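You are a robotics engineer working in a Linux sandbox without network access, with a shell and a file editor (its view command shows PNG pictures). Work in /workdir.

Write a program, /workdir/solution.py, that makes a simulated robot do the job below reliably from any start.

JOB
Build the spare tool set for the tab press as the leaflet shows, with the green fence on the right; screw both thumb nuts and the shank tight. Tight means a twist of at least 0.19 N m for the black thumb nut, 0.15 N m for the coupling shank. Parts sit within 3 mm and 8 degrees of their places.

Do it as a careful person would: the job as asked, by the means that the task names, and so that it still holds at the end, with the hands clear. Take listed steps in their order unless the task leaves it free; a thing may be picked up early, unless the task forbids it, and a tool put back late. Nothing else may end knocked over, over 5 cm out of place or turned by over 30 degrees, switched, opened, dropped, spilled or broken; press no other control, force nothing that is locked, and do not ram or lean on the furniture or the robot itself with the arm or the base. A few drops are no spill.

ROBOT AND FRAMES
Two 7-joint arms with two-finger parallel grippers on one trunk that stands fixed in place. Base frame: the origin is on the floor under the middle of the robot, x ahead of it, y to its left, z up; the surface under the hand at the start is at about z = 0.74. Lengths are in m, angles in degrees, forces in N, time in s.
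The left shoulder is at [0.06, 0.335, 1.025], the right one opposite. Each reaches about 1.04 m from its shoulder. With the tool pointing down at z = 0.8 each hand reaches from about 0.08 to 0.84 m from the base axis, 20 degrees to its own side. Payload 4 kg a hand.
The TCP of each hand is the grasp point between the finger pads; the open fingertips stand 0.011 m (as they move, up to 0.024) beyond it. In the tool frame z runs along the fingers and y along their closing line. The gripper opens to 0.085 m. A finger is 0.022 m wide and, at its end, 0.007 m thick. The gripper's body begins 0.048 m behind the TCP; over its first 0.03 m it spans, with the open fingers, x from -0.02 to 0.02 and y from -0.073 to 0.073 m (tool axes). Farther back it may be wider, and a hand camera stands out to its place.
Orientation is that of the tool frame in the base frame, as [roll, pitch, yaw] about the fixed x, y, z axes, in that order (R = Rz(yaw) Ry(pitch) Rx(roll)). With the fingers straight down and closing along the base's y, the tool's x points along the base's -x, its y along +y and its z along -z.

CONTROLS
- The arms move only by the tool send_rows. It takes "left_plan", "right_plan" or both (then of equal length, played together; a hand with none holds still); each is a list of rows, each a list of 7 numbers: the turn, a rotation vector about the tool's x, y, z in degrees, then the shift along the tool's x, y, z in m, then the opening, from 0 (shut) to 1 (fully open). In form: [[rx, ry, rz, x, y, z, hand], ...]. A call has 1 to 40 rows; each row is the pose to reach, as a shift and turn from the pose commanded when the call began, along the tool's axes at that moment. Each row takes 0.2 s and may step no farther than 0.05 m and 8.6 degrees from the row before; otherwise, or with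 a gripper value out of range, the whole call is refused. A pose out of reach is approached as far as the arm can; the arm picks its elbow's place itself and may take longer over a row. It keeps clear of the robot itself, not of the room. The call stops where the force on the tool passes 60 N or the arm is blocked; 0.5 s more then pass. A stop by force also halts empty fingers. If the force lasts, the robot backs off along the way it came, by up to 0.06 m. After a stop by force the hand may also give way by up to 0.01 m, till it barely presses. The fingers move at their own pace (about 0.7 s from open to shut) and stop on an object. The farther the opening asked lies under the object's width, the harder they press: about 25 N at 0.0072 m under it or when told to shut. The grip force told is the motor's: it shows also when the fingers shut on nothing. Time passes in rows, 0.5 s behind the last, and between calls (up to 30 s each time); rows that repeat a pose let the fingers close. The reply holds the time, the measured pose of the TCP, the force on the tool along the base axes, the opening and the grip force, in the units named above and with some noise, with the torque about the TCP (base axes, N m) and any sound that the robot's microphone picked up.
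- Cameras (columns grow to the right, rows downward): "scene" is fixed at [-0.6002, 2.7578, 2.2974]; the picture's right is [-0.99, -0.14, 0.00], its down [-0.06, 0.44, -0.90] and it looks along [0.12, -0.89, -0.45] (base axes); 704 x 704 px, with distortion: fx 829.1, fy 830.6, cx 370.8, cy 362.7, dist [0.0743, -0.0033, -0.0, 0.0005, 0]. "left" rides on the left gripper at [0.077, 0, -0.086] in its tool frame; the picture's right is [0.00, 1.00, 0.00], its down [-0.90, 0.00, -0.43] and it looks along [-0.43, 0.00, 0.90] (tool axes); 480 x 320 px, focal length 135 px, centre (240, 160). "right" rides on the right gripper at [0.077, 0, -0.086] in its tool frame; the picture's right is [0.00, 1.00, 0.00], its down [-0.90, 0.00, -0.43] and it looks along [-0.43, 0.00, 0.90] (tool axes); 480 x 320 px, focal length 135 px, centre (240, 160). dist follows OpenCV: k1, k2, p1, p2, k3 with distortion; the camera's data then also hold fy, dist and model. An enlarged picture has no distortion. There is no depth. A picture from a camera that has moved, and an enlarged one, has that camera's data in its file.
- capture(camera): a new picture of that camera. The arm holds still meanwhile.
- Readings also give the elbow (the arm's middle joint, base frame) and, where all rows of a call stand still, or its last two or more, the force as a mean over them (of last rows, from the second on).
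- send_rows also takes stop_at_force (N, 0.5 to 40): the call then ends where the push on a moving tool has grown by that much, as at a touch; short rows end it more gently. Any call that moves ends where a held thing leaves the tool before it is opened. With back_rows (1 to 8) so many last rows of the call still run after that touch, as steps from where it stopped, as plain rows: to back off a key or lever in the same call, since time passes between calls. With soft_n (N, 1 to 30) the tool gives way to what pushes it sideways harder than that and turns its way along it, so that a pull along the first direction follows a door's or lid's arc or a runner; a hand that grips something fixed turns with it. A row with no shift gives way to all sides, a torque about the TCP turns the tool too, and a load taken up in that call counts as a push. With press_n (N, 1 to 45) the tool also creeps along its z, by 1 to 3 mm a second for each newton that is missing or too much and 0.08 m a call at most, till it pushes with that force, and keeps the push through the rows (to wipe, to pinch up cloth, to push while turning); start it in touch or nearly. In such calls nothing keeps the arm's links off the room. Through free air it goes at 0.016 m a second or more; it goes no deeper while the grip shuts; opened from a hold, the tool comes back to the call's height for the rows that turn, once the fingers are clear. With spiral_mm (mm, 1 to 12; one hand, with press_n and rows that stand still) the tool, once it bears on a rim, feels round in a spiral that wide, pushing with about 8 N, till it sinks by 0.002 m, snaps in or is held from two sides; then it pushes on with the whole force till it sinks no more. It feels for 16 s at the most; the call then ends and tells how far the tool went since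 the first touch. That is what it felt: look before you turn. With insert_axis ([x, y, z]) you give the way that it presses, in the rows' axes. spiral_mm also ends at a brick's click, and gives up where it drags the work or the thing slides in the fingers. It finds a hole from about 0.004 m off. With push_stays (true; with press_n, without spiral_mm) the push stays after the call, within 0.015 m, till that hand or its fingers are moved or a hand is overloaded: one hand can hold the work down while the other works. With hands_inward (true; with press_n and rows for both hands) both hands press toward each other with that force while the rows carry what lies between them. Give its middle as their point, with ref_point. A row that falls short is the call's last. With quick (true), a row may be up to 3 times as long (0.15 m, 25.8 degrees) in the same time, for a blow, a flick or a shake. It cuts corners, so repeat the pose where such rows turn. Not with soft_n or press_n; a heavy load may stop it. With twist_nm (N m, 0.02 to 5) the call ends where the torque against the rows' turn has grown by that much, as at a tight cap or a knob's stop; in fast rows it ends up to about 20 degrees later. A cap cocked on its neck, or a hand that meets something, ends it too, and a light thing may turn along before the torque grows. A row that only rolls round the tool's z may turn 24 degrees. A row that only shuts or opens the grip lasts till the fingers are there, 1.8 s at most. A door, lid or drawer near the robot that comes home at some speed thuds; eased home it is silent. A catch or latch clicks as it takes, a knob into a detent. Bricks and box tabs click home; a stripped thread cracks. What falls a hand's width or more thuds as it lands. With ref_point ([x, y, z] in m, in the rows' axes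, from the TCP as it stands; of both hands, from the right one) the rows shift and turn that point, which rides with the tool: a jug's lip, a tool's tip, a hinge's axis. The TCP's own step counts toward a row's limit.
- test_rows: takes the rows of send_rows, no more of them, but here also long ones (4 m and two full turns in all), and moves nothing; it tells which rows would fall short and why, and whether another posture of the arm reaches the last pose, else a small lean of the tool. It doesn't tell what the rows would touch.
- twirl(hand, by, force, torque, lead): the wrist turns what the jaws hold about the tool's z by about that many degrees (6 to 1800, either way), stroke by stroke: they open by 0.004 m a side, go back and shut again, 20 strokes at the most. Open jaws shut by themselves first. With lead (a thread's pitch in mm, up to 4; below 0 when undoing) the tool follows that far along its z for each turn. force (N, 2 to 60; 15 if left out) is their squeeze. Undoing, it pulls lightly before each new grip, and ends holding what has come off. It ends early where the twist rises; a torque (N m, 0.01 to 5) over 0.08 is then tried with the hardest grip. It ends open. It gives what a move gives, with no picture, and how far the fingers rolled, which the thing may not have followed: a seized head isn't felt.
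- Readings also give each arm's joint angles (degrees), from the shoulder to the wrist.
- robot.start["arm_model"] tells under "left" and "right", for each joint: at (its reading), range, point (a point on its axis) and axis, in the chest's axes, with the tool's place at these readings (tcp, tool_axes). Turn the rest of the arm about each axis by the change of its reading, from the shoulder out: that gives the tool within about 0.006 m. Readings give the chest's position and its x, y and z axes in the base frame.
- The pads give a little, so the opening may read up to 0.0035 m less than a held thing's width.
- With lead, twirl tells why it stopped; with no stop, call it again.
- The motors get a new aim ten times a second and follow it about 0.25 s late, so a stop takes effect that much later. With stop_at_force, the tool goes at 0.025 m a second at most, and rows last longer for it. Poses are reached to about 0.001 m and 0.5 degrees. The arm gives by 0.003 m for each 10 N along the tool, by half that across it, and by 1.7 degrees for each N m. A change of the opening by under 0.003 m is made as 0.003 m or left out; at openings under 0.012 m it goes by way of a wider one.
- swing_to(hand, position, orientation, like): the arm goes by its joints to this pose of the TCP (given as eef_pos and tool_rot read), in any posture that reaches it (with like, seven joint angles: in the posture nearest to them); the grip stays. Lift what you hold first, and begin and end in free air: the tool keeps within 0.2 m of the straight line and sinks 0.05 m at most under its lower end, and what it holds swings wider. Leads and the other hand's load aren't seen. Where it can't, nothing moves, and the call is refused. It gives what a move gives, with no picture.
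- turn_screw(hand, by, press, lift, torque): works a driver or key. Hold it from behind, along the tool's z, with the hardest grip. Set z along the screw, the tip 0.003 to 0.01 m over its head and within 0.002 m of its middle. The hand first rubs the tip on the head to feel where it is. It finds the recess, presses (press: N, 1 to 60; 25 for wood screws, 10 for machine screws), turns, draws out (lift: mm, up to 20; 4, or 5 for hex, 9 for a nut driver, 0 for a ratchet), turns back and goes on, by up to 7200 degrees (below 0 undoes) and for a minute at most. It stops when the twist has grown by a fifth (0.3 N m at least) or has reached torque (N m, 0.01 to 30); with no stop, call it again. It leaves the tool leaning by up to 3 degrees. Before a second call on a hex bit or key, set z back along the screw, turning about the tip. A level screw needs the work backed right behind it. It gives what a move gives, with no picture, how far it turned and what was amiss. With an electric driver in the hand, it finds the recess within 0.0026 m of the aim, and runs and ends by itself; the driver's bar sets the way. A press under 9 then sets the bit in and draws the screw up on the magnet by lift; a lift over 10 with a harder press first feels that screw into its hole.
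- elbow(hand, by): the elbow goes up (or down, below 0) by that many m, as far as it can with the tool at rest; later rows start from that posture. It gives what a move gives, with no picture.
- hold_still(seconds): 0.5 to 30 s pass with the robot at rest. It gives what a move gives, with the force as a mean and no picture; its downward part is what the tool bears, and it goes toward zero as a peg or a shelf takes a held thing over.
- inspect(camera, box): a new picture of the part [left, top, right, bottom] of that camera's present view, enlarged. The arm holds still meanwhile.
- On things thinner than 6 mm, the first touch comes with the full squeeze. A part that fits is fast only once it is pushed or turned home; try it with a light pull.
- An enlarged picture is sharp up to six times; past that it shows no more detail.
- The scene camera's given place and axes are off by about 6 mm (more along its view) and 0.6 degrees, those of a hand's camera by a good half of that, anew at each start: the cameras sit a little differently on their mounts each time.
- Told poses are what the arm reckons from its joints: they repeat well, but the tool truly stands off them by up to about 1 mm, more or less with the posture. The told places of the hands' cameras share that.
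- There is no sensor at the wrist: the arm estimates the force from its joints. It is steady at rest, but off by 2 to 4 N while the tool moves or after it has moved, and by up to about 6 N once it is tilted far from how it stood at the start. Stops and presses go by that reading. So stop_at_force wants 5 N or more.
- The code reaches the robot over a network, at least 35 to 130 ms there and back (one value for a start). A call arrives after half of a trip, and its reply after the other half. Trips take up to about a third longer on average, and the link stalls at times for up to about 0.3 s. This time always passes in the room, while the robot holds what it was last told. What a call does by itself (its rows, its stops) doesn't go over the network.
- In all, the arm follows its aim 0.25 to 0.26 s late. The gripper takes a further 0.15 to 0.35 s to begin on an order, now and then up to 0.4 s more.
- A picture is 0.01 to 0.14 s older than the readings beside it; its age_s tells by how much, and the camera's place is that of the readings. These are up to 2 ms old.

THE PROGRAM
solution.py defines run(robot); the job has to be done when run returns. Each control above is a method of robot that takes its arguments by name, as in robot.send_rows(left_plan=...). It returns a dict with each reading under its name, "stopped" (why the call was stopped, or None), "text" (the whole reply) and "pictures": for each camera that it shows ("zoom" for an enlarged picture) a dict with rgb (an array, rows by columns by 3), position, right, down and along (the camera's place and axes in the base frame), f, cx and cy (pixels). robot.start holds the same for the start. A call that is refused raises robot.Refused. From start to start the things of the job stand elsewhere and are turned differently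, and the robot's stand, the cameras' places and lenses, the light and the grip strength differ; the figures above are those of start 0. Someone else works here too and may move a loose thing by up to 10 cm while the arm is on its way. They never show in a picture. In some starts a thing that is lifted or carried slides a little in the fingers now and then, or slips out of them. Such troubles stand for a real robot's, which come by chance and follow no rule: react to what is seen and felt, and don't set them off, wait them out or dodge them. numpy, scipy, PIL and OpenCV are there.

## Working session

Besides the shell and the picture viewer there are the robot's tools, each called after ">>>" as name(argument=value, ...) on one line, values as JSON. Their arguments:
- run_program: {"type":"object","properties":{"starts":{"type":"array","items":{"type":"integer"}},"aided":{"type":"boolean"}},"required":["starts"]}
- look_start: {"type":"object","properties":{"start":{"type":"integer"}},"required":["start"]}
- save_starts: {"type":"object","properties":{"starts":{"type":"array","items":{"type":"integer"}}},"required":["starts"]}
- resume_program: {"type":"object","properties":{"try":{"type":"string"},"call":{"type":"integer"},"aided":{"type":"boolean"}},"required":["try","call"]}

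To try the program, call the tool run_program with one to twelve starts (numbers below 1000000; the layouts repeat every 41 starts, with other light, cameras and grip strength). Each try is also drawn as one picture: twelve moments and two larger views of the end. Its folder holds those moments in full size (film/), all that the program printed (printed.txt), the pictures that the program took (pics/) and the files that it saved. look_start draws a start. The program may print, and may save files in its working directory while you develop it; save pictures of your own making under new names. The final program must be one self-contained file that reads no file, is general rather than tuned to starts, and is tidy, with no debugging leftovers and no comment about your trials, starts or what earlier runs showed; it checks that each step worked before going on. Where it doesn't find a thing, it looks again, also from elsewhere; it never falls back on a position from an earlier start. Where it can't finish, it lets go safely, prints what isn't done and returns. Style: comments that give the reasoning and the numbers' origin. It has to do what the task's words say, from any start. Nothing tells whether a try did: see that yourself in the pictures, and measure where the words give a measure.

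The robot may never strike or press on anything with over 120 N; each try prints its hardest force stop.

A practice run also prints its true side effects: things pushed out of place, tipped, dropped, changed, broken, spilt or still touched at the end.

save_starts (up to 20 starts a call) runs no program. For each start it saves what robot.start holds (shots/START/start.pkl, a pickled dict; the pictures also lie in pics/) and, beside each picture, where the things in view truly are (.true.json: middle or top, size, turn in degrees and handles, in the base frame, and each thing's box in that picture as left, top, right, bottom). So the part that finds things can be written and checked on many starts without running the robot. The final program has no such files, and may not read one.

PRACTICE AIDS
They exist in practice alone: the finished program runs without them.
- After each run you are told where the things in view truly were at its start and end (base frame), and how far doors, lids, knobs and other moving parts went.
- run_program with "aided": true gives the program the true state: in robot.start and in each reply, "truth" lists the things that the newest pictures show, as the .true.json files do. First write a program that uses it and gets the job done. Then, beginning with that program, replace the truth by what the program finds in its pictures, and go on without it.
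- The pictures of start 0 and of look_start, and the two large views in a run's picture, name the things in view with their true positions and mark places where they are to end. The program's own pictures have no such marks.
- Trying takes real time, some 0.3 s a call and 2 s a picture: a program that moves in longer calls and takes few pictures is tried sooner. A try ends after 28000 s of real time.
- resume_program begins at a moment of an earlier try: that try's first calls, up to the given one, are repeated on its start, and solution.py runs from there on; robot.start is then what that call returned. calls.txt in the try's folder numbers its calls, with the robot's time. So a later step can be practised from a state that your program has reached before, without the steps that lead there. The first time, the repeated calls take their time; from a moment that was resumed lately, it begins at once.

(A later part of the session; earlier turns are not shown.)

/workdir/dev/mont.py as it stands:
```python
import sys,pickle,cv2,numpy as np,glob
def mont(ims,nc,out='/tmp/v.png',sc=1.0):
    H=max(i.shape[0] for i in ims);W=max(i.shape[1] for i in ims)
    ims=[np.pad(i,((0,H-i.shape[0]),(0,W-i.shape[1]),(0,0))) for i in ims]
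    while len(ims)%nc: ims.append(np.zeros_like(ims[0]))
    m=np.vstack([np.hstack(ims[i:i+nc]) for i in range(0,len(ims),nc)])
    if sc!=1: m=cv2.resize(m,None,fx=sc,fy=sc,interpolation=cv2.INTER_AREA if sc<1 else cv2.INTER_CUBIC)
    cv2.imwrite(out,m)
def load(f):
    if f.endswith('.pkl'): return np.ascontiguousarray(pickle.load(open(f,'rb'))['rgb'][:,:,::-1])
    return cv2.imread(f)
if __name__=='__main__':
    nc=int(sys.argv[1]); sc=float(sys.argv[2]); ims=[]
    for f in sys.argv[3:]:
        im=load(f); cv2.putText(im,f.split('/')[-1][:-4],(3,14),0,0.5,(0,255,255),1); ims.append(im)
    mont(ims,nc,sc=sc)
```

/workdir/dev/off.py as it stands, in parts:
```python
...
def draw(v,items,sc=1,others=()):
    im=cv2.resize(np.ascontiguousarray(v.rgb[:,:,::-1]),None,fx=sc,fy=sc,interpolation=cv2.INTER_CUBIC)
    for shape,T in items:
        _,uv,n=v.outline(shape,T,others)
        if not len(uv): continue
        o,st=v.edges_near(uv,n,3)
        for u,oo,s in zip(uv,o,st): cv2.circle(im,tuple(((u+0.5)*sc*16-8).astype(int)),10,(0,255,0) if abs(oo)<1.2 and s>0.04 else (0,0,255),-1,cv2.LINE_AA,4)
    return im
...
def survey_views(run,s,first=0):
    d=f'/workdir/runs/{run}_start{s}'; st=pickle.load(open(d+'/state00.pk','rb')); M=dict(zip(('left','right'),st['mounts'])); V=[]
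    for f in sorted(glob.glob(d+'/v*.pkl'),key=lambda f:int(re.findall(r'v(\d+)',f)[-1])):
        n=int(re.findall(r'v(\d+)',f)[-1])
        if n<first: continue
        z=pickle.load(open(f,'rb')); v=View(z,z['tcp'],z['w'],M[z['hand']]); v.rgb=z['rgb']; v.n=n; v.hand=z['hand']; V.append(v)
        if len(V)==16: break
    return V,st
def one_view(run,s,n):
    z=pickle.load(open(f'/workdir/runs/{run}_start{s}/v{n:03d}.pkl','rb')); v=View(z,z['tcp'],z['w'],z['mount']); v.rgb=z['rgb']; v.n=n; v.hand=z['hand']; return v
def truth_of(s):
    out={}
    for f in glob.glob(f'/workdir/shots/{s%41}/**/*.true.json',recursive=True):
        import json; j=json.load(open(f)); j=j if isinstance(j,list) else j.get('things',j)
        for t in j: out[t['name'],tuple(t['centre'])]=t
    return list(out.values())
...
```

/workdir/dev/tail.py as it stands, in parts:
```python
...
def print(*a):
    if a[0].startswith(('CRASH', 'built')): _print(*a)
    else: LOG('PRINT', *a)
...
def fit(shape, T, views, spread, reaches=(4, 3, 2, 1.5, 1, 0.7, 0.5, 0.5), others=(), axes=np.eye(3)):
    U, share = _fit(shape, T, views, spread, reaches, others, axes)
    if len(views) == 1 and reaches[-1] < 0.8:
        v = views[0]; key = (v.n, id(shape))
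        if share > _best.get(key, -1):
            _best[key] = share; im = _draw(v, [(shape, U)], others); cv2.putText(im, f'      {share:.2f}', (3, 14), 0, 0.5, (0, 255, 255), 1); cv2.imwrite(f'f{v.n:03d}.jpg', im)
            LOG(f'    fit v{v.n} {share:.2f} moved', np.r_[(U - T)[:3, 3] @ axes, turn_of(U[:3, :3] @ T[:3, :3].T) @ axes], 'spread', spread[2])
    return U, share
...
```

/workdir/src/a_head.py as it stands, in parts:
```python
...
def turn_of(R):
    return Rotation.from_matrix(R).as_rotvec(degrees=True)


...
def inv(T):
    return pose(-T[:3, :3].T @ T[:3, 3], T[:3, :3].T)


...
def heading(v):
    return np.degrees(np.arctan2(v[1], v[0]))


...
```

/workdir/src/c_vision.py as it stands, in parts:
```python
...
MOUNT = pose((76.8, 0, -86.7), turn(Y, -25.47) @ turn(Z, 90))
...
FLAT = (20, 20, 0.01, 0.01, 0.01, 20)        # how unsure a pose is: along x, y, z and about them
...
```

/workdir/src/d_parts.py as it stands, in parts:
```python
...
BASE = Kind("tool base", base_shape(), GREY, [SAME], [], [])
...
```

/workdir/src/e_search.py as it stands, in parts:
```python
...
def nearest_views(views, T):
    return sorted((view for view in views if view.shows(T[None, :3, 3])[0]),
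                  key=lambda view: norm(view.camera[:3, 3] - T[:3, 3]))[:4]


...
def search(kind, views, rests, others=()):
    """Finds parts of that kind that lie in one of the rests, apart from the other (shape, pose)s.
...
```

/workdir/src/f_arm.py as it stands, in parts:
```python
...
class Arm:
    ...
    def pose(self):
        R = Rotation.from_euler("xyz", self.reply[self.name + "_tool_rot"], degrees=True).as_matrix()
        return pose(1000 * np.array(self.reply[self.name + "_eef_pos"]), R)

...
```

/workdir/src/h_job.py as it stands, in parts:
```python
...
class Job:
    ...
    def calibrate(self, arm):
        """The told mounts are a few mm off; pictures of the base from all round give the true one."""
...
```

```bash
cd /workdir; cat src/c_vision.py; cat dev/tail.py; cat dev/lg.sh dev/tr.sh
```

```text
# ---------------------------------------------------------------------------------------------
# Vision: shapes are fitted to the edges in enlarged pictures of the hand cameras
# ---------------------------------------------------------------------------------------------

# A hand camera in its tool's frame, as the robot tells it; the axes are right, down and along.
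MOUNT = pose((76.8, 0, -86.7), turn(Y, -25.47) @ turn(Z, 90))
SIZE = np.array([480, 320])


def tip_depth(width):
    """How far the fingertips stand beyond the TCP. They swing on 57 mm links, 11 mm out when open."""
    return 11 + np.sqrt(57.15 ** 2 - (width / 2 - 5.3) ** 2) - 43.4


def finger_shape(width):
    """What the hand hides from its own camera, in the tool's frame."""
    shape, tip = Shape(), tip_depth(width)
    for side in (1, -1):
        for x, thick, z in ((11, 7.5, (tip - 20, tip)), (11, 13, (tip - 40, tip - 8)), (19, 34, (-70, tip - 38))):
            shape.solid(rectangle((-x, x), (side * width / 2, side * (width / 2 + thick))), *z)
    shape.solid(rectangle((-21, 21), (-75, 75)), -80, -42)
    return shape


class View:
    """One picture, with the pose of the tool whose camera took it."""

    def __init__(self, picture, tcp, width, mount):
        axes = np.array([picture["right"], picture["down"], picture["along"]]).T
        self.tool = pose(tcp, Rotation.from_matrix(axes).as_matrix() @ MOUNT[:3, :3].T)
        self.mount = mount               # shared with the arm, so calibration corrects older views too
        self.fingers = finger_shape(width)
        self.f = picture["f"]
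        self.centre = np.array([picture["cx"], picture["cy"]]) - 0.5     # pixel middles are whole numbers
        self.image = cv2.GaussianBlur(picture["rgb"].astype(np.float32), (0, 0), 0.8)
        self.tints = {}

    @property
    def camera(self):
        return self.tool @ self.mount

    def project(self, points):
        q = apply(inv(self.camera), points)
        return self.f * q[..., :2] / np.maximum(q[..., 2:], 1) + self.centre

    def scale(self, point):
        """Pixels per mm at that point."""
        return self.f / max(apply(inv(self.camera), point)[2], 1)

    def shows(self, points, others=()):
        """Which points lie in the picture, hidden neither by the hand nor by the other (shape, pose)s."""
        uv = self.project(points)
        seen = ((uv > 2) & (uv < SIZE - 3)).all(1)
        for shape, T, grow in [(self.fingers, self.tool, 1.0)] + [(*other, -0.1) for other in others]:
            back = inv(T)
            seen[seen] = ~shape.hides(apply(back, points[seen]), apply(back, self.camera[:3, 3]), grow)
        return seen

    def likeness(self, tint):
        """A picture of how much each pixel has that colour, from 0 to 1; NaN on the hand."""
        if tint not in self.tints:
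            rgb = self.image + 3
            mat = rgb[(rgb[..., 1] > 1.25 * rgb[..., 0]) & (rgb[..., 2] > 1.1 * rgb[..., 1])]
            mat = np.median(mat, 0) if len(mat) > 10000 else (67, 100, 127)
            rgb = rgb / mat * (0.67, 1, 1.27)    # the mat's known blue tells the camera's cast and gain
            chroma = (rgb[..., ::2] - rgb[..., 1:2]) / rgb.sum(-1, keepdims=True)
            # Sheen pales a colour towards grey, and grey steel takes on some of the mat's blue.
            ray, shares, brightest = tint
            share = np.clip(chroma @ ray / np.dot(ray, ray), *shares)
            off = norm(chroma - share[..., None] * ray) / (0.025 + 0.12 * share * norm(ray))
            off += (rgb.mean(-1) - brightest).clip(0) / 0.4
            hand = np.zeros(off.shape, np.uint8)
            for corners in self.fingers.corners:
                outline = self.project(apply(self.tool, corners)).clip(-1e4, 1e4).astype(np.int32)
                cv2.fillConvexPoly(hand, cv2.convexHull(outline), 1)
            self.tints[tint] = np.where(hand, np.nan, np.exp(-off ** 2)).astype(np.float32)
        return self.tints[tint]

    def outline(self, shape, T, others=()):
        """The shape's edge samples that show here: points, their pixels and the edges' normals there."""
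        points, tangents = shape.edges(apply(inv(T), self.camera[:3, 3]))
        points, tangents = apply(T, points), tangents @ T[:3, :3].T
        seen = self.shows(points, others)
        points, tangents = points[seen], tangents[seen]
        uv = self.project(points)
        along = unit(self.project(points + 0.1 * tangents) - uv)
        return points, uv, along[:, ::-1] * (1, -1)

    def edges_near(self, uv, normals, reach):
        """Looks across each expected edge, `reach` pixels either way. Gives the offset of the most
        likely edge and its contrast as a share of the brightness there."""
        t = np.arange(-np.ceil(reach) - 1, np.ceil(reach) + 1.1, 0.5)
        line = uv[:, None] + normals[:, None] * t[:, None]
        along = (normals[:, ::-1] * (1, -1))[:, None]
        profile = sum(sample(self.image, line + k * along) for k in (-1.5, 0, 1.5)) / 3
        slope = contrast(profile[:, 2:] - profile[:, :-2])
        before, here, after = slope[:, :-2], slope[:, 1:-1], slope[:, 2:]
        t, strength = t[2:-2], here / (profile[:, 2:-2].mean(2) + 25)
        merit = np.where((here >= before) & (here > after), np.sqrt(strength) * np.exp(-(t / reach) ** 2), 0)
        best = np.arange(len(uv)), merit.argmax(1)
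        curve = np.minimum(before[best] - 2 * here[best] + after[best], -1e-6)
        between = np.clip(0.25 * (before[best] - after[best]) / curve, -0.25, 0.25)
        return t[best[1]] + between, strength[best] * (merit[best] > 0)

    def equations(self, shape, T, reach_mm, others=()):
        """For each edge sample: its point, how its pixel moves across the edge as the point moves,
        how far off the picture's edge is, and a weight that fades for weak or distant edges."""
        points, uv, normals = self.outline(shape, T, others)
        if not len(points):
            return points, points, np.zeros(0), np.zeros(0)
        reach = max(2.0, reach_mm * self.scale(T[:3, 3]))
        offset, strength = self.edges_near(uv, normals, reach)
        weight = np.clip(strength / 0.12, 0, 1) * np.clip(1 - (offset / reach) ** 2, 0, 1) ** 2
        return points, self.slopes(points, uv, normals), offset, weight

    def slopes(self, points, uv, normals):
        return np.stack([((self.project(points + 0.01 * e) - uv) * normals).sum(1) / 0.01 for e in (X, Y, Z)], 1)


def sample(image, uv, outside=None):
    uv = uv.astype(np.float32)
    border = cv2.BORDER_REPLICATE if outside is None else cv2.BORDER_CONSTANT
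    return cv2.remap(image, uv[..., 0], uv[..., 1], cv2.INTER_LINEAR, borderMode=border, borderValue=outside)


def contrast(change):
    """The size of a change of colour. Hue counts more than brightness, which shadows change too."""
    grey = change.mean(-1, keepdims=True)
    return norm(1.5 * (change - grey) + grey)


def motion_slopes(points, slopes, frame):
    """Turns slopes by a point's motion into slopes by the shift and turn of a frame, in its axes."""
    R = frame[:3, :3]
    return np.hstack([slopes @ R, np.radians(np.cross(points - frame[:3, 3], slopes)) @ R])


def nudged(T, step, frame):
    """T after the shift and turn `step` of a frame that it is fixed to."""
    return frame @ pose(step[:3], turn(step[3:])) @ inv(frame) @ T


# Errors of neighbouring edge samples aren't independent, so each counts as if it were 1.5 px off.
EDGE_NOISE = 1.5
FLAT = (20, 20, 0.01, 0.01, 0.01, 20)        # how unsure a pose is: along x, y, z and about them
LEVEL = (20, 20, 3, 0.01, 0.01, 20)
FREE = (20, 20, 20, 30, 30, 30)


def fit(shape, T, views, spread, reaches=(4, 3, 2, 1.5, 1, 0.7, 0.5, 0.5), others=(), axes=np.eye(3)):
    """Refines pose T so that the shape's edges fall on those in the views.

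    `spread` tells how far T may be off along and about `axes`; `reaches` are the search ranges
    of the rounds in mm. Returns the pose and the share of the edges that were found in place.
    """
    prior, total = np.diag(1 / np.square(spread, dtype=float)), np.zeros(6)
    for reach in reaches:
        frame = pose(T[:3, 3], axes)
        H, b = prior.copy(), -prior @ total
        for view in views:
            points, slopes, offset, weight = view.equations(shape, T, reach, others)
            J = motion_slopes(points, slopes, frame)
            H += J.T @ (J * weight[:, None]) / EDGE_NOISE ** 2
            b += J.T @ (weight * offset) / EDGE_NOISE ** 2
        step = np.linalg.solve(H, b)
        total += step
        T = nudged(T, step, frame)
    return T, agreement(shape, T, views, others)


def agreement(shape, T, views, others=()):
    """The share of the shape's visible edges that have an edge of the picture right on them. It is
    taken in the level direction where it is least, since long edges alone fit many a thing."""
    expected, found = np.eye(2) * 5, np.zeros((2, 2))        # a few misses: a glimpse can't score well
    for view in views:
        points, uv, normals = view.outline(shape, T, others)
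        if len(uv):
            offset, strength = view.edges_near(uv, normals, 3)
            slack = max(1.0, 0.35 * view.scale(T[:3, 3]))
            hit = np.clip(strength / 0.06, 0, 1) * np.exp(-0.5 * (offset / slack) ** 2)
            across = unit(view.slopes(points, uv, normals))[:, :2]
            expected += across.T @ across
            found += across.T @ (across * hit[:, None])
    return float(np.linalg.eigvals(np.linalg.solve(expected, found)).real.min())


def calibrate(shape, T, views, others):
    """Finds the true mount of the one camera that took the views, and the pose of the shape, which
    lies level. The views have to differ in place, turn and lean. Returns that pose and the agreement."""
    mount = views[0].mount
    # The task gives about 3 mm and 0.35 degrees for the mounts.
    prior = np.diag(1 / np.square([20, 20, 2, 0.01, 0.01, 20] + [3] * 3 + [0.5] * 3))
    total = np.zeros(12)
    for reach in (8, 6, 5, 4, 3, 2, 1.5, 1, 1, 0.7, 0.7):
        frame = pose(T[:3, 3])
        H, b = prior.copy(), -prior @ total
        for view in views:
            points, slopes, offset, weight = view.equations(shape, T, reach, others)
            J = np.hstack([motion_slopes(points, slopes, frame), -motion_slopes(points, slopes, view.camera)])
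            H += J.T @ (J * weight[:, None]) / EDGE_NOISE ** 2
            b += J.T @ (weight * offset) / EDGE_NOISE ** 2
        step = np.linalg.solve(H, b)
        total += step
        T = nudged(T, step[:6], frame)
        mount[:] = mount @ pose(step[6:9], turn(step[9:]))
    return T, agreement(shape, T, views, others)



# ======== development only ========
_print = print
def print(*a):
    if a[0].startswith(('CRASH', 'built')): _print(*a)
    else: LOG('PRINT', *a)
import pickle, time, traceback, os, sys
_L = open('log.txt', 'w'); _t0 = time.time(); _n = [0]; _job = [None]
np.set_printoptions(suppress=True, linewidth=200, precision=2)
def LOG(*a): _print(*a, file=_L, flush=True)
def _p6(T): return np.r_[T[:3, 3], turn_of(T[:3, :3])].round(2)
_call = Arm.call
def call(self, control, **kw):
    t = time.time(); r = _call(self, control, **kw); n = self.name; _n[0] += 1; R = self.reply
    rows = kw.get(n + '_plan'); o = {k: v for k, v in kw.items() if k not in (n + '_plan', 'hand', 'position', 'orientation', 'like')}
    LOG(f"  #{_n[0]} t={R['time_s']} ({time.time()-t:.1f}s) {n[0]} {control if not rows else len(rows)} {o or ''} p={self.pose[:3,3].round(1)} att={self.attitude(self.pose).round(0)} w={self.width:.1f} F={R[n+'_wrist_force']} Mz={R[n+'_moment'][2]}" + (f" q={[round(x) for x in R[n+'_joint angles']]}" if (r and 'as much as' not in r) or DEV.get('q') else ''), ('STOP ' + (r[:14] if 'as much as' in r else r[:260])) if r else '')
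    extra = [l for l in R['text'].split('\n') if not l.startswith(('time_s', 'left_', 'right_', 'chest', 'stopped in', 'truth')) and 'joints allow' not in l]
    if extra: LOG('     |', ' | '.join(extra)[:600])
    return r
Arm.call = call
_views = []
_look = Arm.look
def look(self, points=None, box=(0, 0, 480, 320)):
    insp = self.robot.inspect; keep = {}
    class R:
        def inspect(s, **kw): keep['r'] = insp(**kw); return keep['r']
    robot, self.robot = self.robot, R()
    try: v = _look(self, points, box)
    finally: self.robot = robot
    _n[0] += 1; z = keep['r']['pictures']['zoom']; v.rgb = z['rgb']; v.n = _n[0]
    pickle.dump(dict(z, tcp=self.pose[:3, 3], w=self.width, hand=self.name, mount=self.mount.copy()), open(f'v{_n[0]:03d}.pkl', 'wb'))
    return v
Arm.look = look
def _draw(v, items, others=()):
    im = np.ascontiguousarray(v.rgb[:, :, ::-1]).copy()
    for shape, T in items:
        _, uv, n = v.outline(shape, T, others)
        if not len(uv): continue
        o, st = v.edges_near(uv, n, 3)
        for u, oo, s in zip(uv, o, st): cv2.circle(im, tuple((u * 16).astype(int)), 8, (0, 255, 0) if abs(oo) < 1.5 and s > 0.04 else (0, 0, 255), -1, cv2.LINE_AA, 4)
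    return im
_fit = fit; _best = {}
def fit(shape, T, views, spread, reaches=(4, 3, 2, 1.5, 1, 0.7, 0.5, 0.5), others=(), axes=np.eye(3)):
    U, share = _fit(shape, T, views, spread, reaches, others, axes)
    if len(views) == 1 and reaches[-1] < 0.8:
        v = views[0]; key = (v.n, id(shape))
        if share > _best.get(key, -1):
            _best[key] = share; im = _draw(v, [(shape, U)], others); cv2.putText(im, f'      {share:.2f}', (3, 14), 0, 0.5, (0, 255, 255), 1); cv2.imwrite(f'f{v.n:03d}.jpg', im)
            LOG(f'    fit v{v.n} {share:.2f} moved', np.r_[(U - T)[:3, 3] @ axes, turn_of(U[:3, :3] @ T[:3, :3].T) @ axes], 'spread', spread[2])
    return U, share
_merit = merit; _lastmerit = [0]
def merit(kind, T, views, others=()):
    m = _lastmerit[0] = _merit(kind, T, views, others)
    if len(views) == 1 and views[0].n == _n[0] and sys._getframe(1).f_code.co_name != 'search':
        v = views[0]; im = _draw(v, [(kind.shape, T)], others); cv2.putText(im, f'      m {m:.2f}', (3, 30), 0, 0.5, (0, 255, 255), 1); cv2.imwrite(f'f{v.n:03d}.jpg', im); LOG(f'    merit v{v.n} {kind.name} {m:.2f} at {T[:3,3].round(1)} up {uprightness(kind, T):.0f}')
    return m
def _wrap(name, show):
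    f = getattr(Job, name)
    def g(self, *a, **k):
        t = time.time(); _job[0] = self
        r = f(self, *a, **k)
        LOG(f'{name} [{time.time()-t:.0f}s]', show(self, a, r)); return r
    setattr(Job, name, g)
_wrap('calibrate', lambda s, a, r: f'{a[0].name} base {_p6(s.base)} mount {_p6(inv(MOUNT) @ a[0].mount)}')
_wrap('take_stock', lambda s, a, r: '\n' + '\n'.join(f'   {p.kind.name} {p.T[:3,3].round(0)} yaw {heading(p.T[:3,0]):.0f} up {uprightness(p.kind, p.T):.0f} m {p.merit:.2f}' for p in s.loose))
_wrap('plan', lambda s, a, r: f'=== {len(s.built)} {r.part.kind.name} c{r.cost:.1f} aside={int(r.aside)} from {r.part.T[:3,3].round(0)} {r.arm.name[0]} {r.arm.attitude(r.part.T @ r.grasp.tool).round(0)} w{r.grasp.pinch.width:.0f} skew {distance(r.grasp.tool, r.grasp.settled)[1]:.0f} to {r.goal[:3,3].round(0)} {r.arm.attitude(r.goal).round(0)}')
_sh = Job.see_held
def see_held(self, arm, kind, guesses=()):
    self._before = arm.load[1] if arm.load else None; return _sh(self, arm, kind, guesses)
Job.see_held = see_held
_wrap('see_held', lambda s, a, r: f'{a[1].name} vs guess (tool axes) {(a[0].load[1] - s._before)[:3,3]} {turn_of(a[0].load[1][:3,:3] @ s._before[:3,:3].T)} {r}')
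_wrap('see_base', lambda s, a, r: _p6(s.base))
_wrap('see_placed', lambda s, a, r: f'RESULT {a[1].kind.name} h={r if r is None else round(r, 1)} merit {_lastmerit[0]:.2f}')
_wrap('screw', lambda s, a, r: r)
_T = Trouble.__init__
def _tinit(self, *a):
    _T(self, *a); LOG('TROUBLE', sys._getframe(1).f_code.co_name, str(a[0])[:130])
Trouble.__init__ = _tinit
if DEV.get('noscrew'):
    def _noscrew(self, arm, step, goal, back_off): raise _Skip
    class _Skip(Exception): pass
    Job.screw = _noscrew; _fin = Job.finish
    def finish(self, step):
        try: return _fin(self, step)
        except _Skip: return True
    Job.finish = finish
_wrap('lower', lambda s, a, r: f'{r} off {(a[0].pose - a[2])[:3,3]}')
def _state():
    j = _job[0]; kinds = [k for k in globals().values() if isinstance(k, Kind)]
    return dict(base=j.base, built=len(j.built), loose=[(p.kind.name, p.T) for p in j.loose], clutter=j.clutter, mounts=[a.mount for a in j.arms], aims=[a.aim for a in j.arms], parked=[a.parked for a in j.arms], openings=[a.opening for a in j.arms], n=_n[0], commanded=[(a.commanded, a.doubt) for a in j.arms], bases=[a.base for a in j.arms], replies=[{k: v for k, v in a.reply.items() if k != 'pictures'} for a in j.arms], shoulders=[a.shoulder for a in j.arms])
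_do = Job.do
def do(self, step):
    _job[0] = self; pickle.dump(_state(), open(f'state{len(self.built):02d}.pk', 'wb')); LOG(f'STEP {len(self.built)} after call {_n[0]}')
    if len(self.built) >= DEV.get('stop', 99): raise Trouble('dev stop')
    return _do(self, step)
Job.do = do
_run = run
def _resume(robot):
    st = pickle.load(open(DEV['state'], 'rb')); kinds = {k.name: k for k in globals().values() if isinstance(k, Kind)}
    class Rb: start = pickle.load(open('/workdir/shots/0/start.pkl', 'rb'))
    DEV['resumed'] = True
    j = _job[0] = Job(Rb); j.base = st['base']; j.built = STEPS[:st['built']]; j.loose = [Part(kinds[n], T) for n, T in st['loose']]; j.clutter = st['clutter']; _n[0] = st['n']
    for i, a in enumerate(j.arms):
        a.robot = robot; a.mount[:] = st['mounts'][i]; a.aim = st['aims'][i]; a.parked = st['parked'][i]; a.opening = st['openings'][i]; a.commanded, a.doubt = st['commanded'][i] if 'commanded' in st else (a.aim, 10 * SCATTER); a.base = st['bases'][i]; a.reply = st['replies'][i]; a.shoulder = st['shoulders'][i]
    if 'experiment' in globals(): return experiment(j, robot)
    try:
        for step in STEPS[st['built']:]: j.do(step); j.built.append(step)
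    except Trouble as e: print('Not done:', e)
    for a in j.arms: a.park()
def run(robot):
    try: (_resume if 'state' in DEV else _run)(robot)
    except Exception: LOG(traceback.format_exc()); print('CRASH', traceback.format_exc()[-300:])
    LOG(f'END real {time.time()-_t0:.0f}s built', len(_job[0].built) if _job[0] else None); print('built', len(_job[0].built) if _job[0] else None)
#!/bin/bash
# lg.sh RUN START [from-regex to-regex [maxlines]] ; without range: summary
f=/workdir/runs/$1_start$2/log.txt
if [ -z "$3" ]; then grep -h "^plan\|^lower.*False\|RESULT\|^screw\|TROUBLE\|END\|Trace\|Error\|heard" $f | cut -c1-150 | sed 's/  */ /g' | head -${N:-70}
else sed -n "/$3/,/$4/p" $f | grep -v "att=\[ *-\?0\. *-8\. *0\. 180" | cut -c1-${W:-190} | sed 's/  */ /g' | head -${5:-45}; fi
#!/bin/bash
# compact list of troubles per start
for d in /workdir/runs/$1_start${2:-*}; do python3 - $d <<'P'
import sys,re,itertools
step=None;out=[];n=0
for l in open(sys.argv[1]+'/log.txt'):
    if l.startswith('STEP'): step=l.split()[1]
    m=re.match(r' +#(\d+)',l)
    if m: n=m.group(1)
    if l.startswith('TROUBLE'):
        t=l.split(None,2)[2].strip(); t=re.sub(r'the (left|right) arm was stopped in row.*: the held thing left.*','SLIP',t)
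        t=t.replace("isn't seen where it was",'UNSEEN').replace('the fingers met something on their way to','BUMP').replace('the ','')[:50]
        out.append((step,t,n))
    if 'Error' in l: out.append((step,l.strip()[:80],n))
    if l.startswith('END'): end=l.split()[2]+' b'+l.split()[-1]
print(sys.argv[1].split('start')[1],end,'; '.join(f"{k[0]}@{g[0][2]} {k[1]}"+(f' x{len(g)}' if len(g)>1 else '') for k,g in ((k,list(g)) for k,g in itertools.groupby(out,lambda o:o[:2]))))
P
done
```

```bash
cd /workdir; cat dev/off.py; W=170 dev/lg.sh 018 6 'STEP 0' 'TROUBLE' 60 | tail -22; ls runs/018_start6 | head -30 | tr '\n' ' '
```

```text
# offline helpers: execs the src files into this namespace
import glob,pickle,sys,time
for f in sorted(glob.glob('/workdir/src/*.py')): exec(compile(open(f).read(),f,'exec'))
sys.path.insert(0,'/workdir/dev')
from mont import mont
np.set_printoptions(suppress=True,linewidth=180,precision=2)
def load_data(s,run='010'):
    d=pickle.load(open(f'/workdir/runs/{run}_start{s}/data.pkl','rb')); M={h:MOUNT.copy() for h in('left','right')}; V=[]
    for z in d['views']:
        v=View(z,np.array(z['tcp'])*1000,z['w']*1000,M[z['hand']]); v.tag=z['tag']; v.hand=z['hand']; v.rgb=z['rgb']; V.append(v)
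    truth={(t['name'],tuple(t['centre'])):t for t in d['truth']+sum([z.get('truth') or [] for z in d['views']],[])}
    return V,list(truth.values()),M
def draw(v,items,sc=1,others=()):
    im=cv2.resize(np.ascontiguousarray(v.rgb[:,:,::-1]),None,fx=sc,fy=sc,interpolation=cv2.INTER_CUBIC)
    for shape,T in items:
        _,uv,n=v.outline(shape,T,others)
        if not len(uv): continue
        o,st=v.edges_near(uv,n,3)
        for u,oo,s in zip(uv,o,st): cv2.circle(im,tuple(((u+0.5)*sc*16-8).astype(int)),10,(0,255,0) if abs(oo)<1.2 and s>0.04 else (0,0,255),-1,cv2.LINE_AA,4)
    return im
def calibrated(s):
    V,truth,M=load_data(s); t=[t for t in truth if t['name']=='tool base'][0]; B0=pose([t['centre'][0]*1000,t['centre'][1]*1000,740],turn(Z,t['yaw'])); out={}
    for h in M: out[h]=calibrate(base_shape(),B0,[v for v in V if v.hand==h and v.tag=='calib'])
    return V,truth,M,B0,out
def cached(s):
    V,truth,M=load_data(s); M0,B=pickle.load(open('/workdir/dev/calib.pk','rb'))[s]
    for h in M: M[h][:]=M0[h]
    return V,truth,B
import os,re
def survey_views(run,s,first=0):
    d=f'/workdir/runs/{run}_start{s}'; st=pickle.load(open(d+'/state00.pk','rb')); M=dict(zip(('left','right'),st['mounts'])); V=[]
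    for f in sorted(glob.glob(d+'/v*.pkl'),key=lambda f:int(re.findall(r'v(\d+)',f)[-1])):
        n=int(re.findall(r'v(\d+)',f)[-1])
        if n<first: continue
        z=pickle.load(open(f,'rb')); v=View(z,z['tcp'],z['w'],M[z['hand']]); v.rgb=z['rgb']; v.n=n; v.hand=z['hand']; V.append(v)
        if len(V)==16: break
    return V,st
def one_view(run,s,n):
    z=pickle.load(open(f'/workdir/runs/{run}_start{s}/v{n:03d}.pkl','rb')); v=View(z,z['tcp'],z['w'],z['mount']); v.rgb=z['rgb']; v.n=n; v.hand=z['hand']; return v
def truth_of(s):
    out={}
    for f in glob.glob(f'/workdir/shots/{s%41}/**/*.true.json',recursive=True):
        import json; j=json.load(open(f)); j=j if isinstance(j,list) else j.get('things',j)
        for t in j: out[t['name'],tuple(t['centre'])]=t
    return list(out.values())
class Rb: start=pickle.load(open('/workdir/shots/0/start.pkl','rb'))
STEP 0 after call 0
 #1 t=1.3 (1.3s) l 1 p=[ 490.6 233.9 1039. ] att=[-0. -0. 0. 0.] w=85.3 F=[0.0, 0.1, 0.0] Mz=-0.01 
 #2 t=8.4 (6.0s) l swing_to p=[ 330.1 520.2 1000. ] att=[ -0. -0. 0. 200.] w=85.3 F=[0.0, 0.0, 0.3] Mz=-0.1 
 #3 t=9.2 (1.6s) r 1 p=[ 451.8 -85.4 1037.8] att=[ 0. 0. -0. 360.] w=85.3 F=[-0.9, 0.1, 0.7] Mz=-0.02 
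 #4 t=16.2 (6.4s) r swing_to p=[ 329.9 -520. 999.3] att=[ 0. -0. 0. 160.] w=85.3 F=[-0.8, -0.8, 1.2] Mz=-0.05 
 #22 t=36.2 (4.5s) l swing_to p=[ 330.2 520.6 1000. ] att=[ 0. 0. -0. 200.] w=85.3 F=[-0.5, -0.4, 0.3] Mz=-0.04 
 #39 t=58.4 (6.7s) r 7 p=[463.3 25.5 930.1] att=[ -0. 0. 0. 222.] w=85.3 F=[-4.6, -0.4, -1.0] Mz=-0.04 
 #41 t=61.4 (2.8s) r 11 p=[529.8 85.6 879.5] att=[ 0. 0. -0. 142.] w=85.3 F=[-0.6, -0.7, 1.5] Mz=0.09 
 #43 t=63.9 (2.5s) r 9 p=[527.8 43.2 890.1] att=[ 12. -13. 0. 87.] w=85.3 F=[-1.8, -0.5, 1.0] Mz=-0.11 
 #45 t=67.7 (3.7s) r 15 p=[473.6 103.3 892.2] att=[-15. -14. 0. 192.] w=85.3 F=[-2.0, -1.2, 1.5] Mz=0.17 
 #47 t=70.8 (3.1s) r 12 p=[541.3 28.3 890.6] att=[ 15. 13. -0. 262.] w=85.3 F=[-4.0, 0.3, -1.1] Mz=-0.14 
 #49 t=74.0 (3.0s) r 12 p=[507.5 65.7 880.3] att=[ 0. -0. 0. 342.] w=85.3 F=[-3.6, -0.7, 1.9] Mz=0.03 
TROUBLE calibrate the base isn't seen well enough
calls.txt film film.png log.txt pics printed.txt solution.py state00.pk v006.pkl v008.pkl v010.pkl v012.pkl v014.pkl v016.pkl v018.pkl v020.pkl v024.pkl v026.pkl v028.pkl v030.pkl v032.pkl v034.pkl v036.pkl v038.pkl v040.pkl v042.pkl v044.pkl v046.pkl v048.pkl v050.pkl 
```

```bash
cd /workdir; cat > dev/t20.py <<'E'
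exec(open('/workdir/dev/off.py').read())
run,s=sys.argv[1:3]
V,st=survey_views(run,s)
found=search(BASE,V,BASE.rests)[:3]
for m,T in found:
    U,sh=fit(BASE.shape,T,nearest_views(V,T),FLAT,(12,8,6,4,3,2,1.5,1))
    print(round(m,2),T[:3,3],heading(T[:3,0]),U[:3,3],heading(U[:3,0]),round(sh,2))
print([ (t['centre'],t['yaw']) for t in truth_of(int(s)) if t['name']=='tool base'])
ns=[int(a) for a in sys.argv[3:]]
C=[one_view(run,s,n) for n in ns]; M=MOUNT.copy()
for v in C: v.mount=M
B=max([fit(BASE.shape,T,nearest_views(V,T),FLAT,(12,8,6,4,3,2,1.5,1)) for _,T in found],key=lambda r:r[1])[0]
T,sh=calibrate(BASE.shape,B,C,[])
print(T[:3,3],heading(T[:3,0]),sh,(inv(MOUNT)@M)[:3,3],turn_of((inv(MOUNT)@M)[:3,:3]))
ims=[draw(v,[(BASE.shape,T)]) for v in C]
cv2.imwrite('/tmp/v.png',np.vstack([np.hstack(ims[:3]),np.hstack(ims[3:])]))
E
python3 dev/t20.py 018 6 40 42 44 46 48 50
```

```text
0.54 [571.8  123.74 740.  ] -88.82666306829078 [571.95 123.62 740.  ] -88.85573921849219 0.65
0.3 [ 591.49 -481.38  740.  ] -90.4022303015813 [ 591.67 -485.25  740.  ] -90.42387370287662 0.38
0.29 [ 583.15 -460.23  740.  ] -0.34924039642454086 [ 582.61 -460.23  740.  ] -0.45916218775077994 0.36
[([0.569, 0.122, 0.782], -89.0)]
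[570.16 122.76 738.3 ] -87.87744986141917 0.35570611845838085 [ 6.37 -1.    1.34] [ 0.35 -1.5  -1.35]
```

View /tmp/v.png

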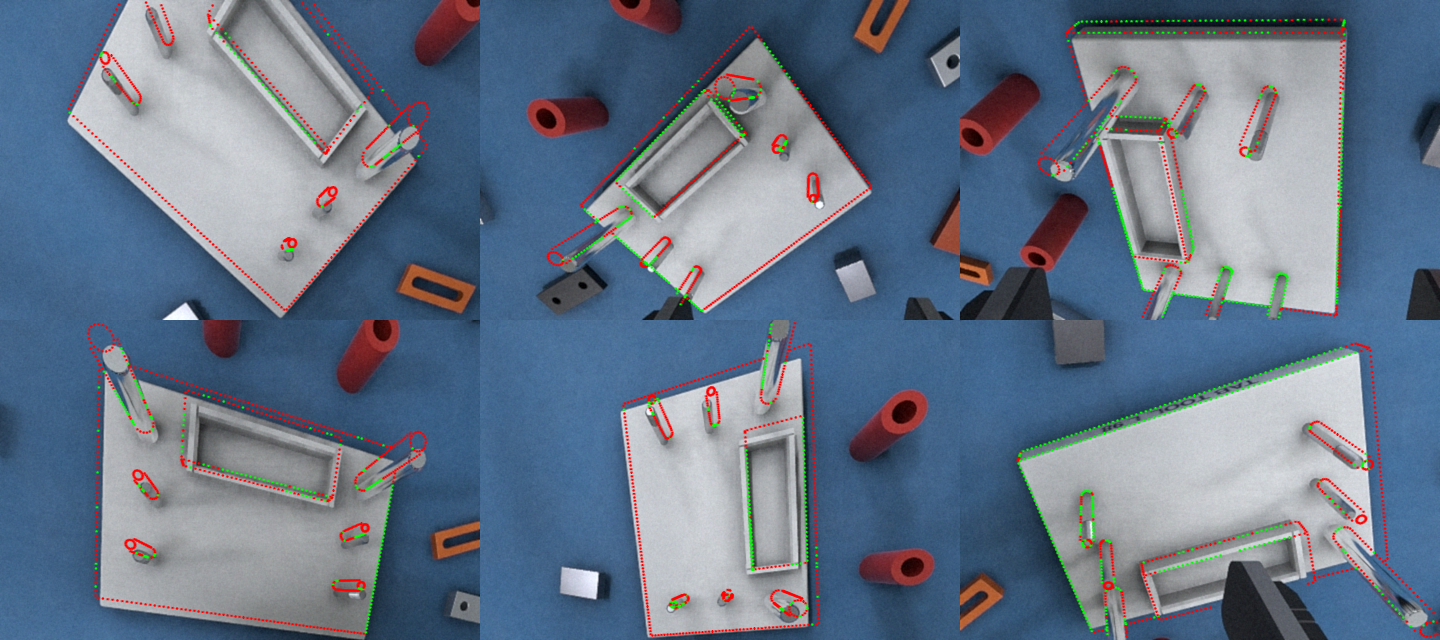

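```bash
cd /workdir; cat >> dev/t20.py <<'E'
import time
for seed in [(0,0,0)]+[s*6*e for e in np.eye(3) for s in (1,-1)]:
    M[:]=MOUNT@pose(seed); t=time.time()
    T,sh=calibrate(BASE.shape,B,C,[])
    print(seed,T[:3,3],round(heading(T[:3,0]),1),round(sh,2),(inv(MOUNT)@M)[:3,3],turn_of((inv(MOUNT)@M)[:3,:3]),round(time.time()-t,1))
E
python3 dev/t20.py 018 6 40 42 44 46 48 50 | tail -7; grep -h "^calibrate" runs/018_start*/log.txt | sed 's/.*\] \(left\|right\) base.*mount/\1/' | head -30
```

```text
(0, 0, 0) [570.16 122.76 738.3 ] -87.9 0.36 [ 6.37 -1.    1.34] [ 0.35 -1.5  -1.35] 0.5
[6. 0. 0.] [572.53 124.68 734.79] -89.4 0.38 [ 4.16 -5.15  0.91] [-0.2  -0.11  0.39] 0.5
[-6. -0. -0.] [569.15 124.63 743.85] -87.0 0.4 [-6.24  0.38 -6.5 ] [-0.12  0.88 -1.6 ] 0.5
[0. 6. 0.] [569.45 123.27 741.47] -87.8 0.32 [3.83 3.59 0.32] [ 0.33 -0.97 -1.14] 0.5
[-0. -6. -0.] [568.67 121.7  739.82] -88.6 0.84 [-0.26 -3.08 -5.37] [ 0.13 -0.06 -0.31] 0.5
[0. 0. 6.] [568.49 122.86 741.57] -87.5 0.35 [4.39 1.96 2.76] [ 0.22 -0.91 -1.48] 0.5
[-0. -0. -6.] [568.3  122.1  739.89] -88.1 0.75 [-0.82 -3.35 -5.29] [ 0.01  0.11 -0.76] 0.5
right [0.04 0.19 0.34 0.14 0.13 0.09]
left [ 0.4   1.89 -0.58  0.11  0.03 -0.26]
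right [-0.17 -1.3  -1.64 -0.11  0.12 -0.32]
left [ 0.65  0.57  5.89 -0.12  0.59 -0.92]
right [ 1.8   1.52  6.38  0.21 -0.34  0.51]
left [ 1.56  2.31  3.14 -0.24 -0.06  0.33]
right [-0.01 -0.31  2.72  0.01  0.35  0.3 ]
left [-1.48  2.   -0.63 -0.18 -0.42  0.21]
right [-2.17  1.12  0.26 -0.39  0.62  0.15]
left [ 0.35  2.41 -4.11  0.14 -0.4  -0.31]
right [ 2.4  -2.16  1.01 -0.18  0.35  0.05]
left [ 3.04 -1.27  1.96  0.08 -0.27 -0.13]
right [-1.42  2.04 -4.05  0.19  0.55 -1.24]
left [ 2.93  4.2  -2.6   1.8  -1.   -0.34]
right [-1.43 -2.18 -2.57 -0.07  0.09  0.16]
left [-2.87 -3.12 -5.33  0.25  0.06 -0.3 ]
right [ 2.05 -0.57 -3.25  0.21 -0.25 -0.04]
left [ 1.54 -1.01 -1.26  0.18 -0.17  0.35]
right [-0.65  5.63 -1.04  1.69  0.41 -0.61]
left [ 1.41 -0.53 -3.15  0.04  0.41 -0.03]
right [-0.13 -1.92  7.77  0.04  0.05 -0.22]
left [-4.46  1.27  1.16 -0.18 -0.07  0.16]
right [ 1.23 -0.13 -4.31  0.08  0.22 -0.21]
left [ 2.75 -1.9   1.71  0.15  0.35 -0.02]
```

```bash
cd /workdir; cat > dev/t21.py <<'E'
exec(open('/workdir/dev/off.py').read())
def sets(run,s):
    d=f'/workdir/runs/{run}_start{s}'
    ns=sorted(int(re.findall(r'v(\d+)',f)[-1]) for f in glob.glob(d+'/v*.pkl'))
    V=[one_view(run,s,n) for n in ns[:16]]
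    for v in V: v.mount=MOUNT.copy()
    out={}
    for n in ns[16:60]:
        v=one_view(run,s,n)
        if v.f>0 and len(out.setdefault(v.hand,[]))<6 and (n<=ns[16+11] ): out[v.hand].append(v)
    return V,out
if __name__=='__main__':
  D={}
  for s in (1,2,3,4,6,8,9,10,12,13,14,17):
    V,C=sets('018',s)
    found=[T for _,T in search(BASE,V,BASE.rests)[:3]]
    B=max([fit(BASE.shape,T,nearest_views(V,T),FLAT,(12,8,6,4,3,2,1.5,1)) for T in found],key=lambda r:r[1])[0]
    D[s]=B
    for h,c in C.items():
        if len(c)<6 or abs(c[0].f-V[0].f)<1e-6: continue
        M=MOUNT.copy()
        for v in c: v.mount=M
        res=[]
        for seed in [(0,0,0)]+[k*6*e for e in np.eye(3) for k in (1,-1)]:
            M[:]=MOUNT@pose(seed); T,sh=calibrate(BASE.shape,B,c,[]); res.append((sh,np.r_[(inv(MOUNT)@M)[:3,3],turn_of((inv(MOUNT)@M)[:3,:3])],T))
        b=max(res,key=lambda r:r[0]); print(s,h[0],np.array([r[0] for r in res]),b[1],b[2][2,3].round(1))
  pickle.dump(D,open('/workdir/dev/bases18.pk','wb'))
E
python3 dev/t21.py
```

```text
1 r [0.84 0.72 0.43 0.45 0.83 0.84 0.84] [0.04 0.19 0.34 0.14 0.13 0.09] 740.2
1 l [0.81 0.8  0.4  0.81 0.37 0.81 0.81] [ 0.39  1.89 -0.57  0.11  0.04 -0.26] 740.8
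2 r [0.52 0.28 0.42 0.44 0.4  0.47 0.6 ] [-1.7   1.13 -4.88  0.04  0.6  -1.09] 743.2
2 l [0.38 0.29 0.37 0.31 0.45 0.39 0.4 ] [ 1.66 -5.08 -2.95 -0.07 -0.75  0.18] 739.1
3 r [0.87 0.87 0.44 0.43 0.87 0.87 0.87] [ 2.07 -0.57 -3.26  0.2  -0.26 -0.04] 740.3
3 l [0.82 0.6  0.46 0.4  0.82 0.82 0.82] [ 1.54 -1.02 -1.26  0.18 -0.17  0.35] 740.4
4 r [0.43 0.42 0.34 0.31 0.78 0.4  0.8 ] [ 2.12 -0.77 -1.95  0.69  0.13  0.31] 740.1
4 l [0.8  0.81 0.25 0.36 0.4  0.45 0.81] [ 1.4  -0.52 -3.16  0.04  0.41 -0.03] 740.3
6 r [0.36 0.38 0.4  0.32 0.84 0.35 0.75] [-0.26 -3.08 -5.37  0.13 -0.06 -0.31] 739.8
8 r [0.4  0.4  0.42 0.36 0.4  0.51 0.36] [-0.14 -0.77  7.41  0.2  -0.09  0.36] 737.9
9 r [0.85 0.65 0.44 0.41 0.85 0.48 0.85] [ 1.23 -0.12 -4.31  0.08  0.22 -0.21] 740.6
9 l [0.54 0.83 0.31 0.42 0.41 0.53 0.43] [ 2.78 -1.89  1.71  0.16  0.35 -0.01] 740.6
10 r [0.86 0.65 0.42 0.44 0.86 0.86 0.86] [-0.16 -1.31 -1.64 -0.12  0.12 -0.32] 740.6
10 l [0.49 0.81 0.29 0.41 0.33 0.79 0.35] [ 2.89 -2.04 10.91 -0.06  0.29 -0.26] 740.3
12 r [0.82 0.44 0.39 0.41 0.46 0.82 0.81] [ 1.8   1.51  6.39  0.21 -0.34  0.51] 740.0
12 l [0.82 0.49 0.34 0.82 0.3  0.82 0.4 ] [ 0.92  2.48  3.41 -0.34  0.11  0.49] 740.2
13 r [0.84 0.84 0.37 0.54 0.47 0.84 0.84] [-0.02 -0.3   2.71  0.01  0.35  0.3 ] 740.9
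13 l [0.75 0.3  0.75 0.42 0.33 0.75 0.57] [-1.5   1.99 -0.6  -0.18 -0.42  0.2 ] 741.4
14 r [0.43 0.48 0.34 0.85 0.28 0.85 0.34] [ 1.18  2.93  1.25 -0.33  0.1  -0.22] 740.5
14 l [0.81 0.49 0.81 0.54 0.63 0.81 0.81] [ 0.34  2.41 -4.1   0.14 -0.39 -0.31] 739.6
17 r [0.85 0.85 0.43 0.4  0.41 0.8  0.85] [ 2.4  -2.16  1.01 -0.18  0.35  0.05] 740.4
17 l [0.76 0.52 0.36 0.53 0.35 0.76 0.35] [ 3.02 -1.26  1.96  0.09 -0.27 -0.13] 739.1
```

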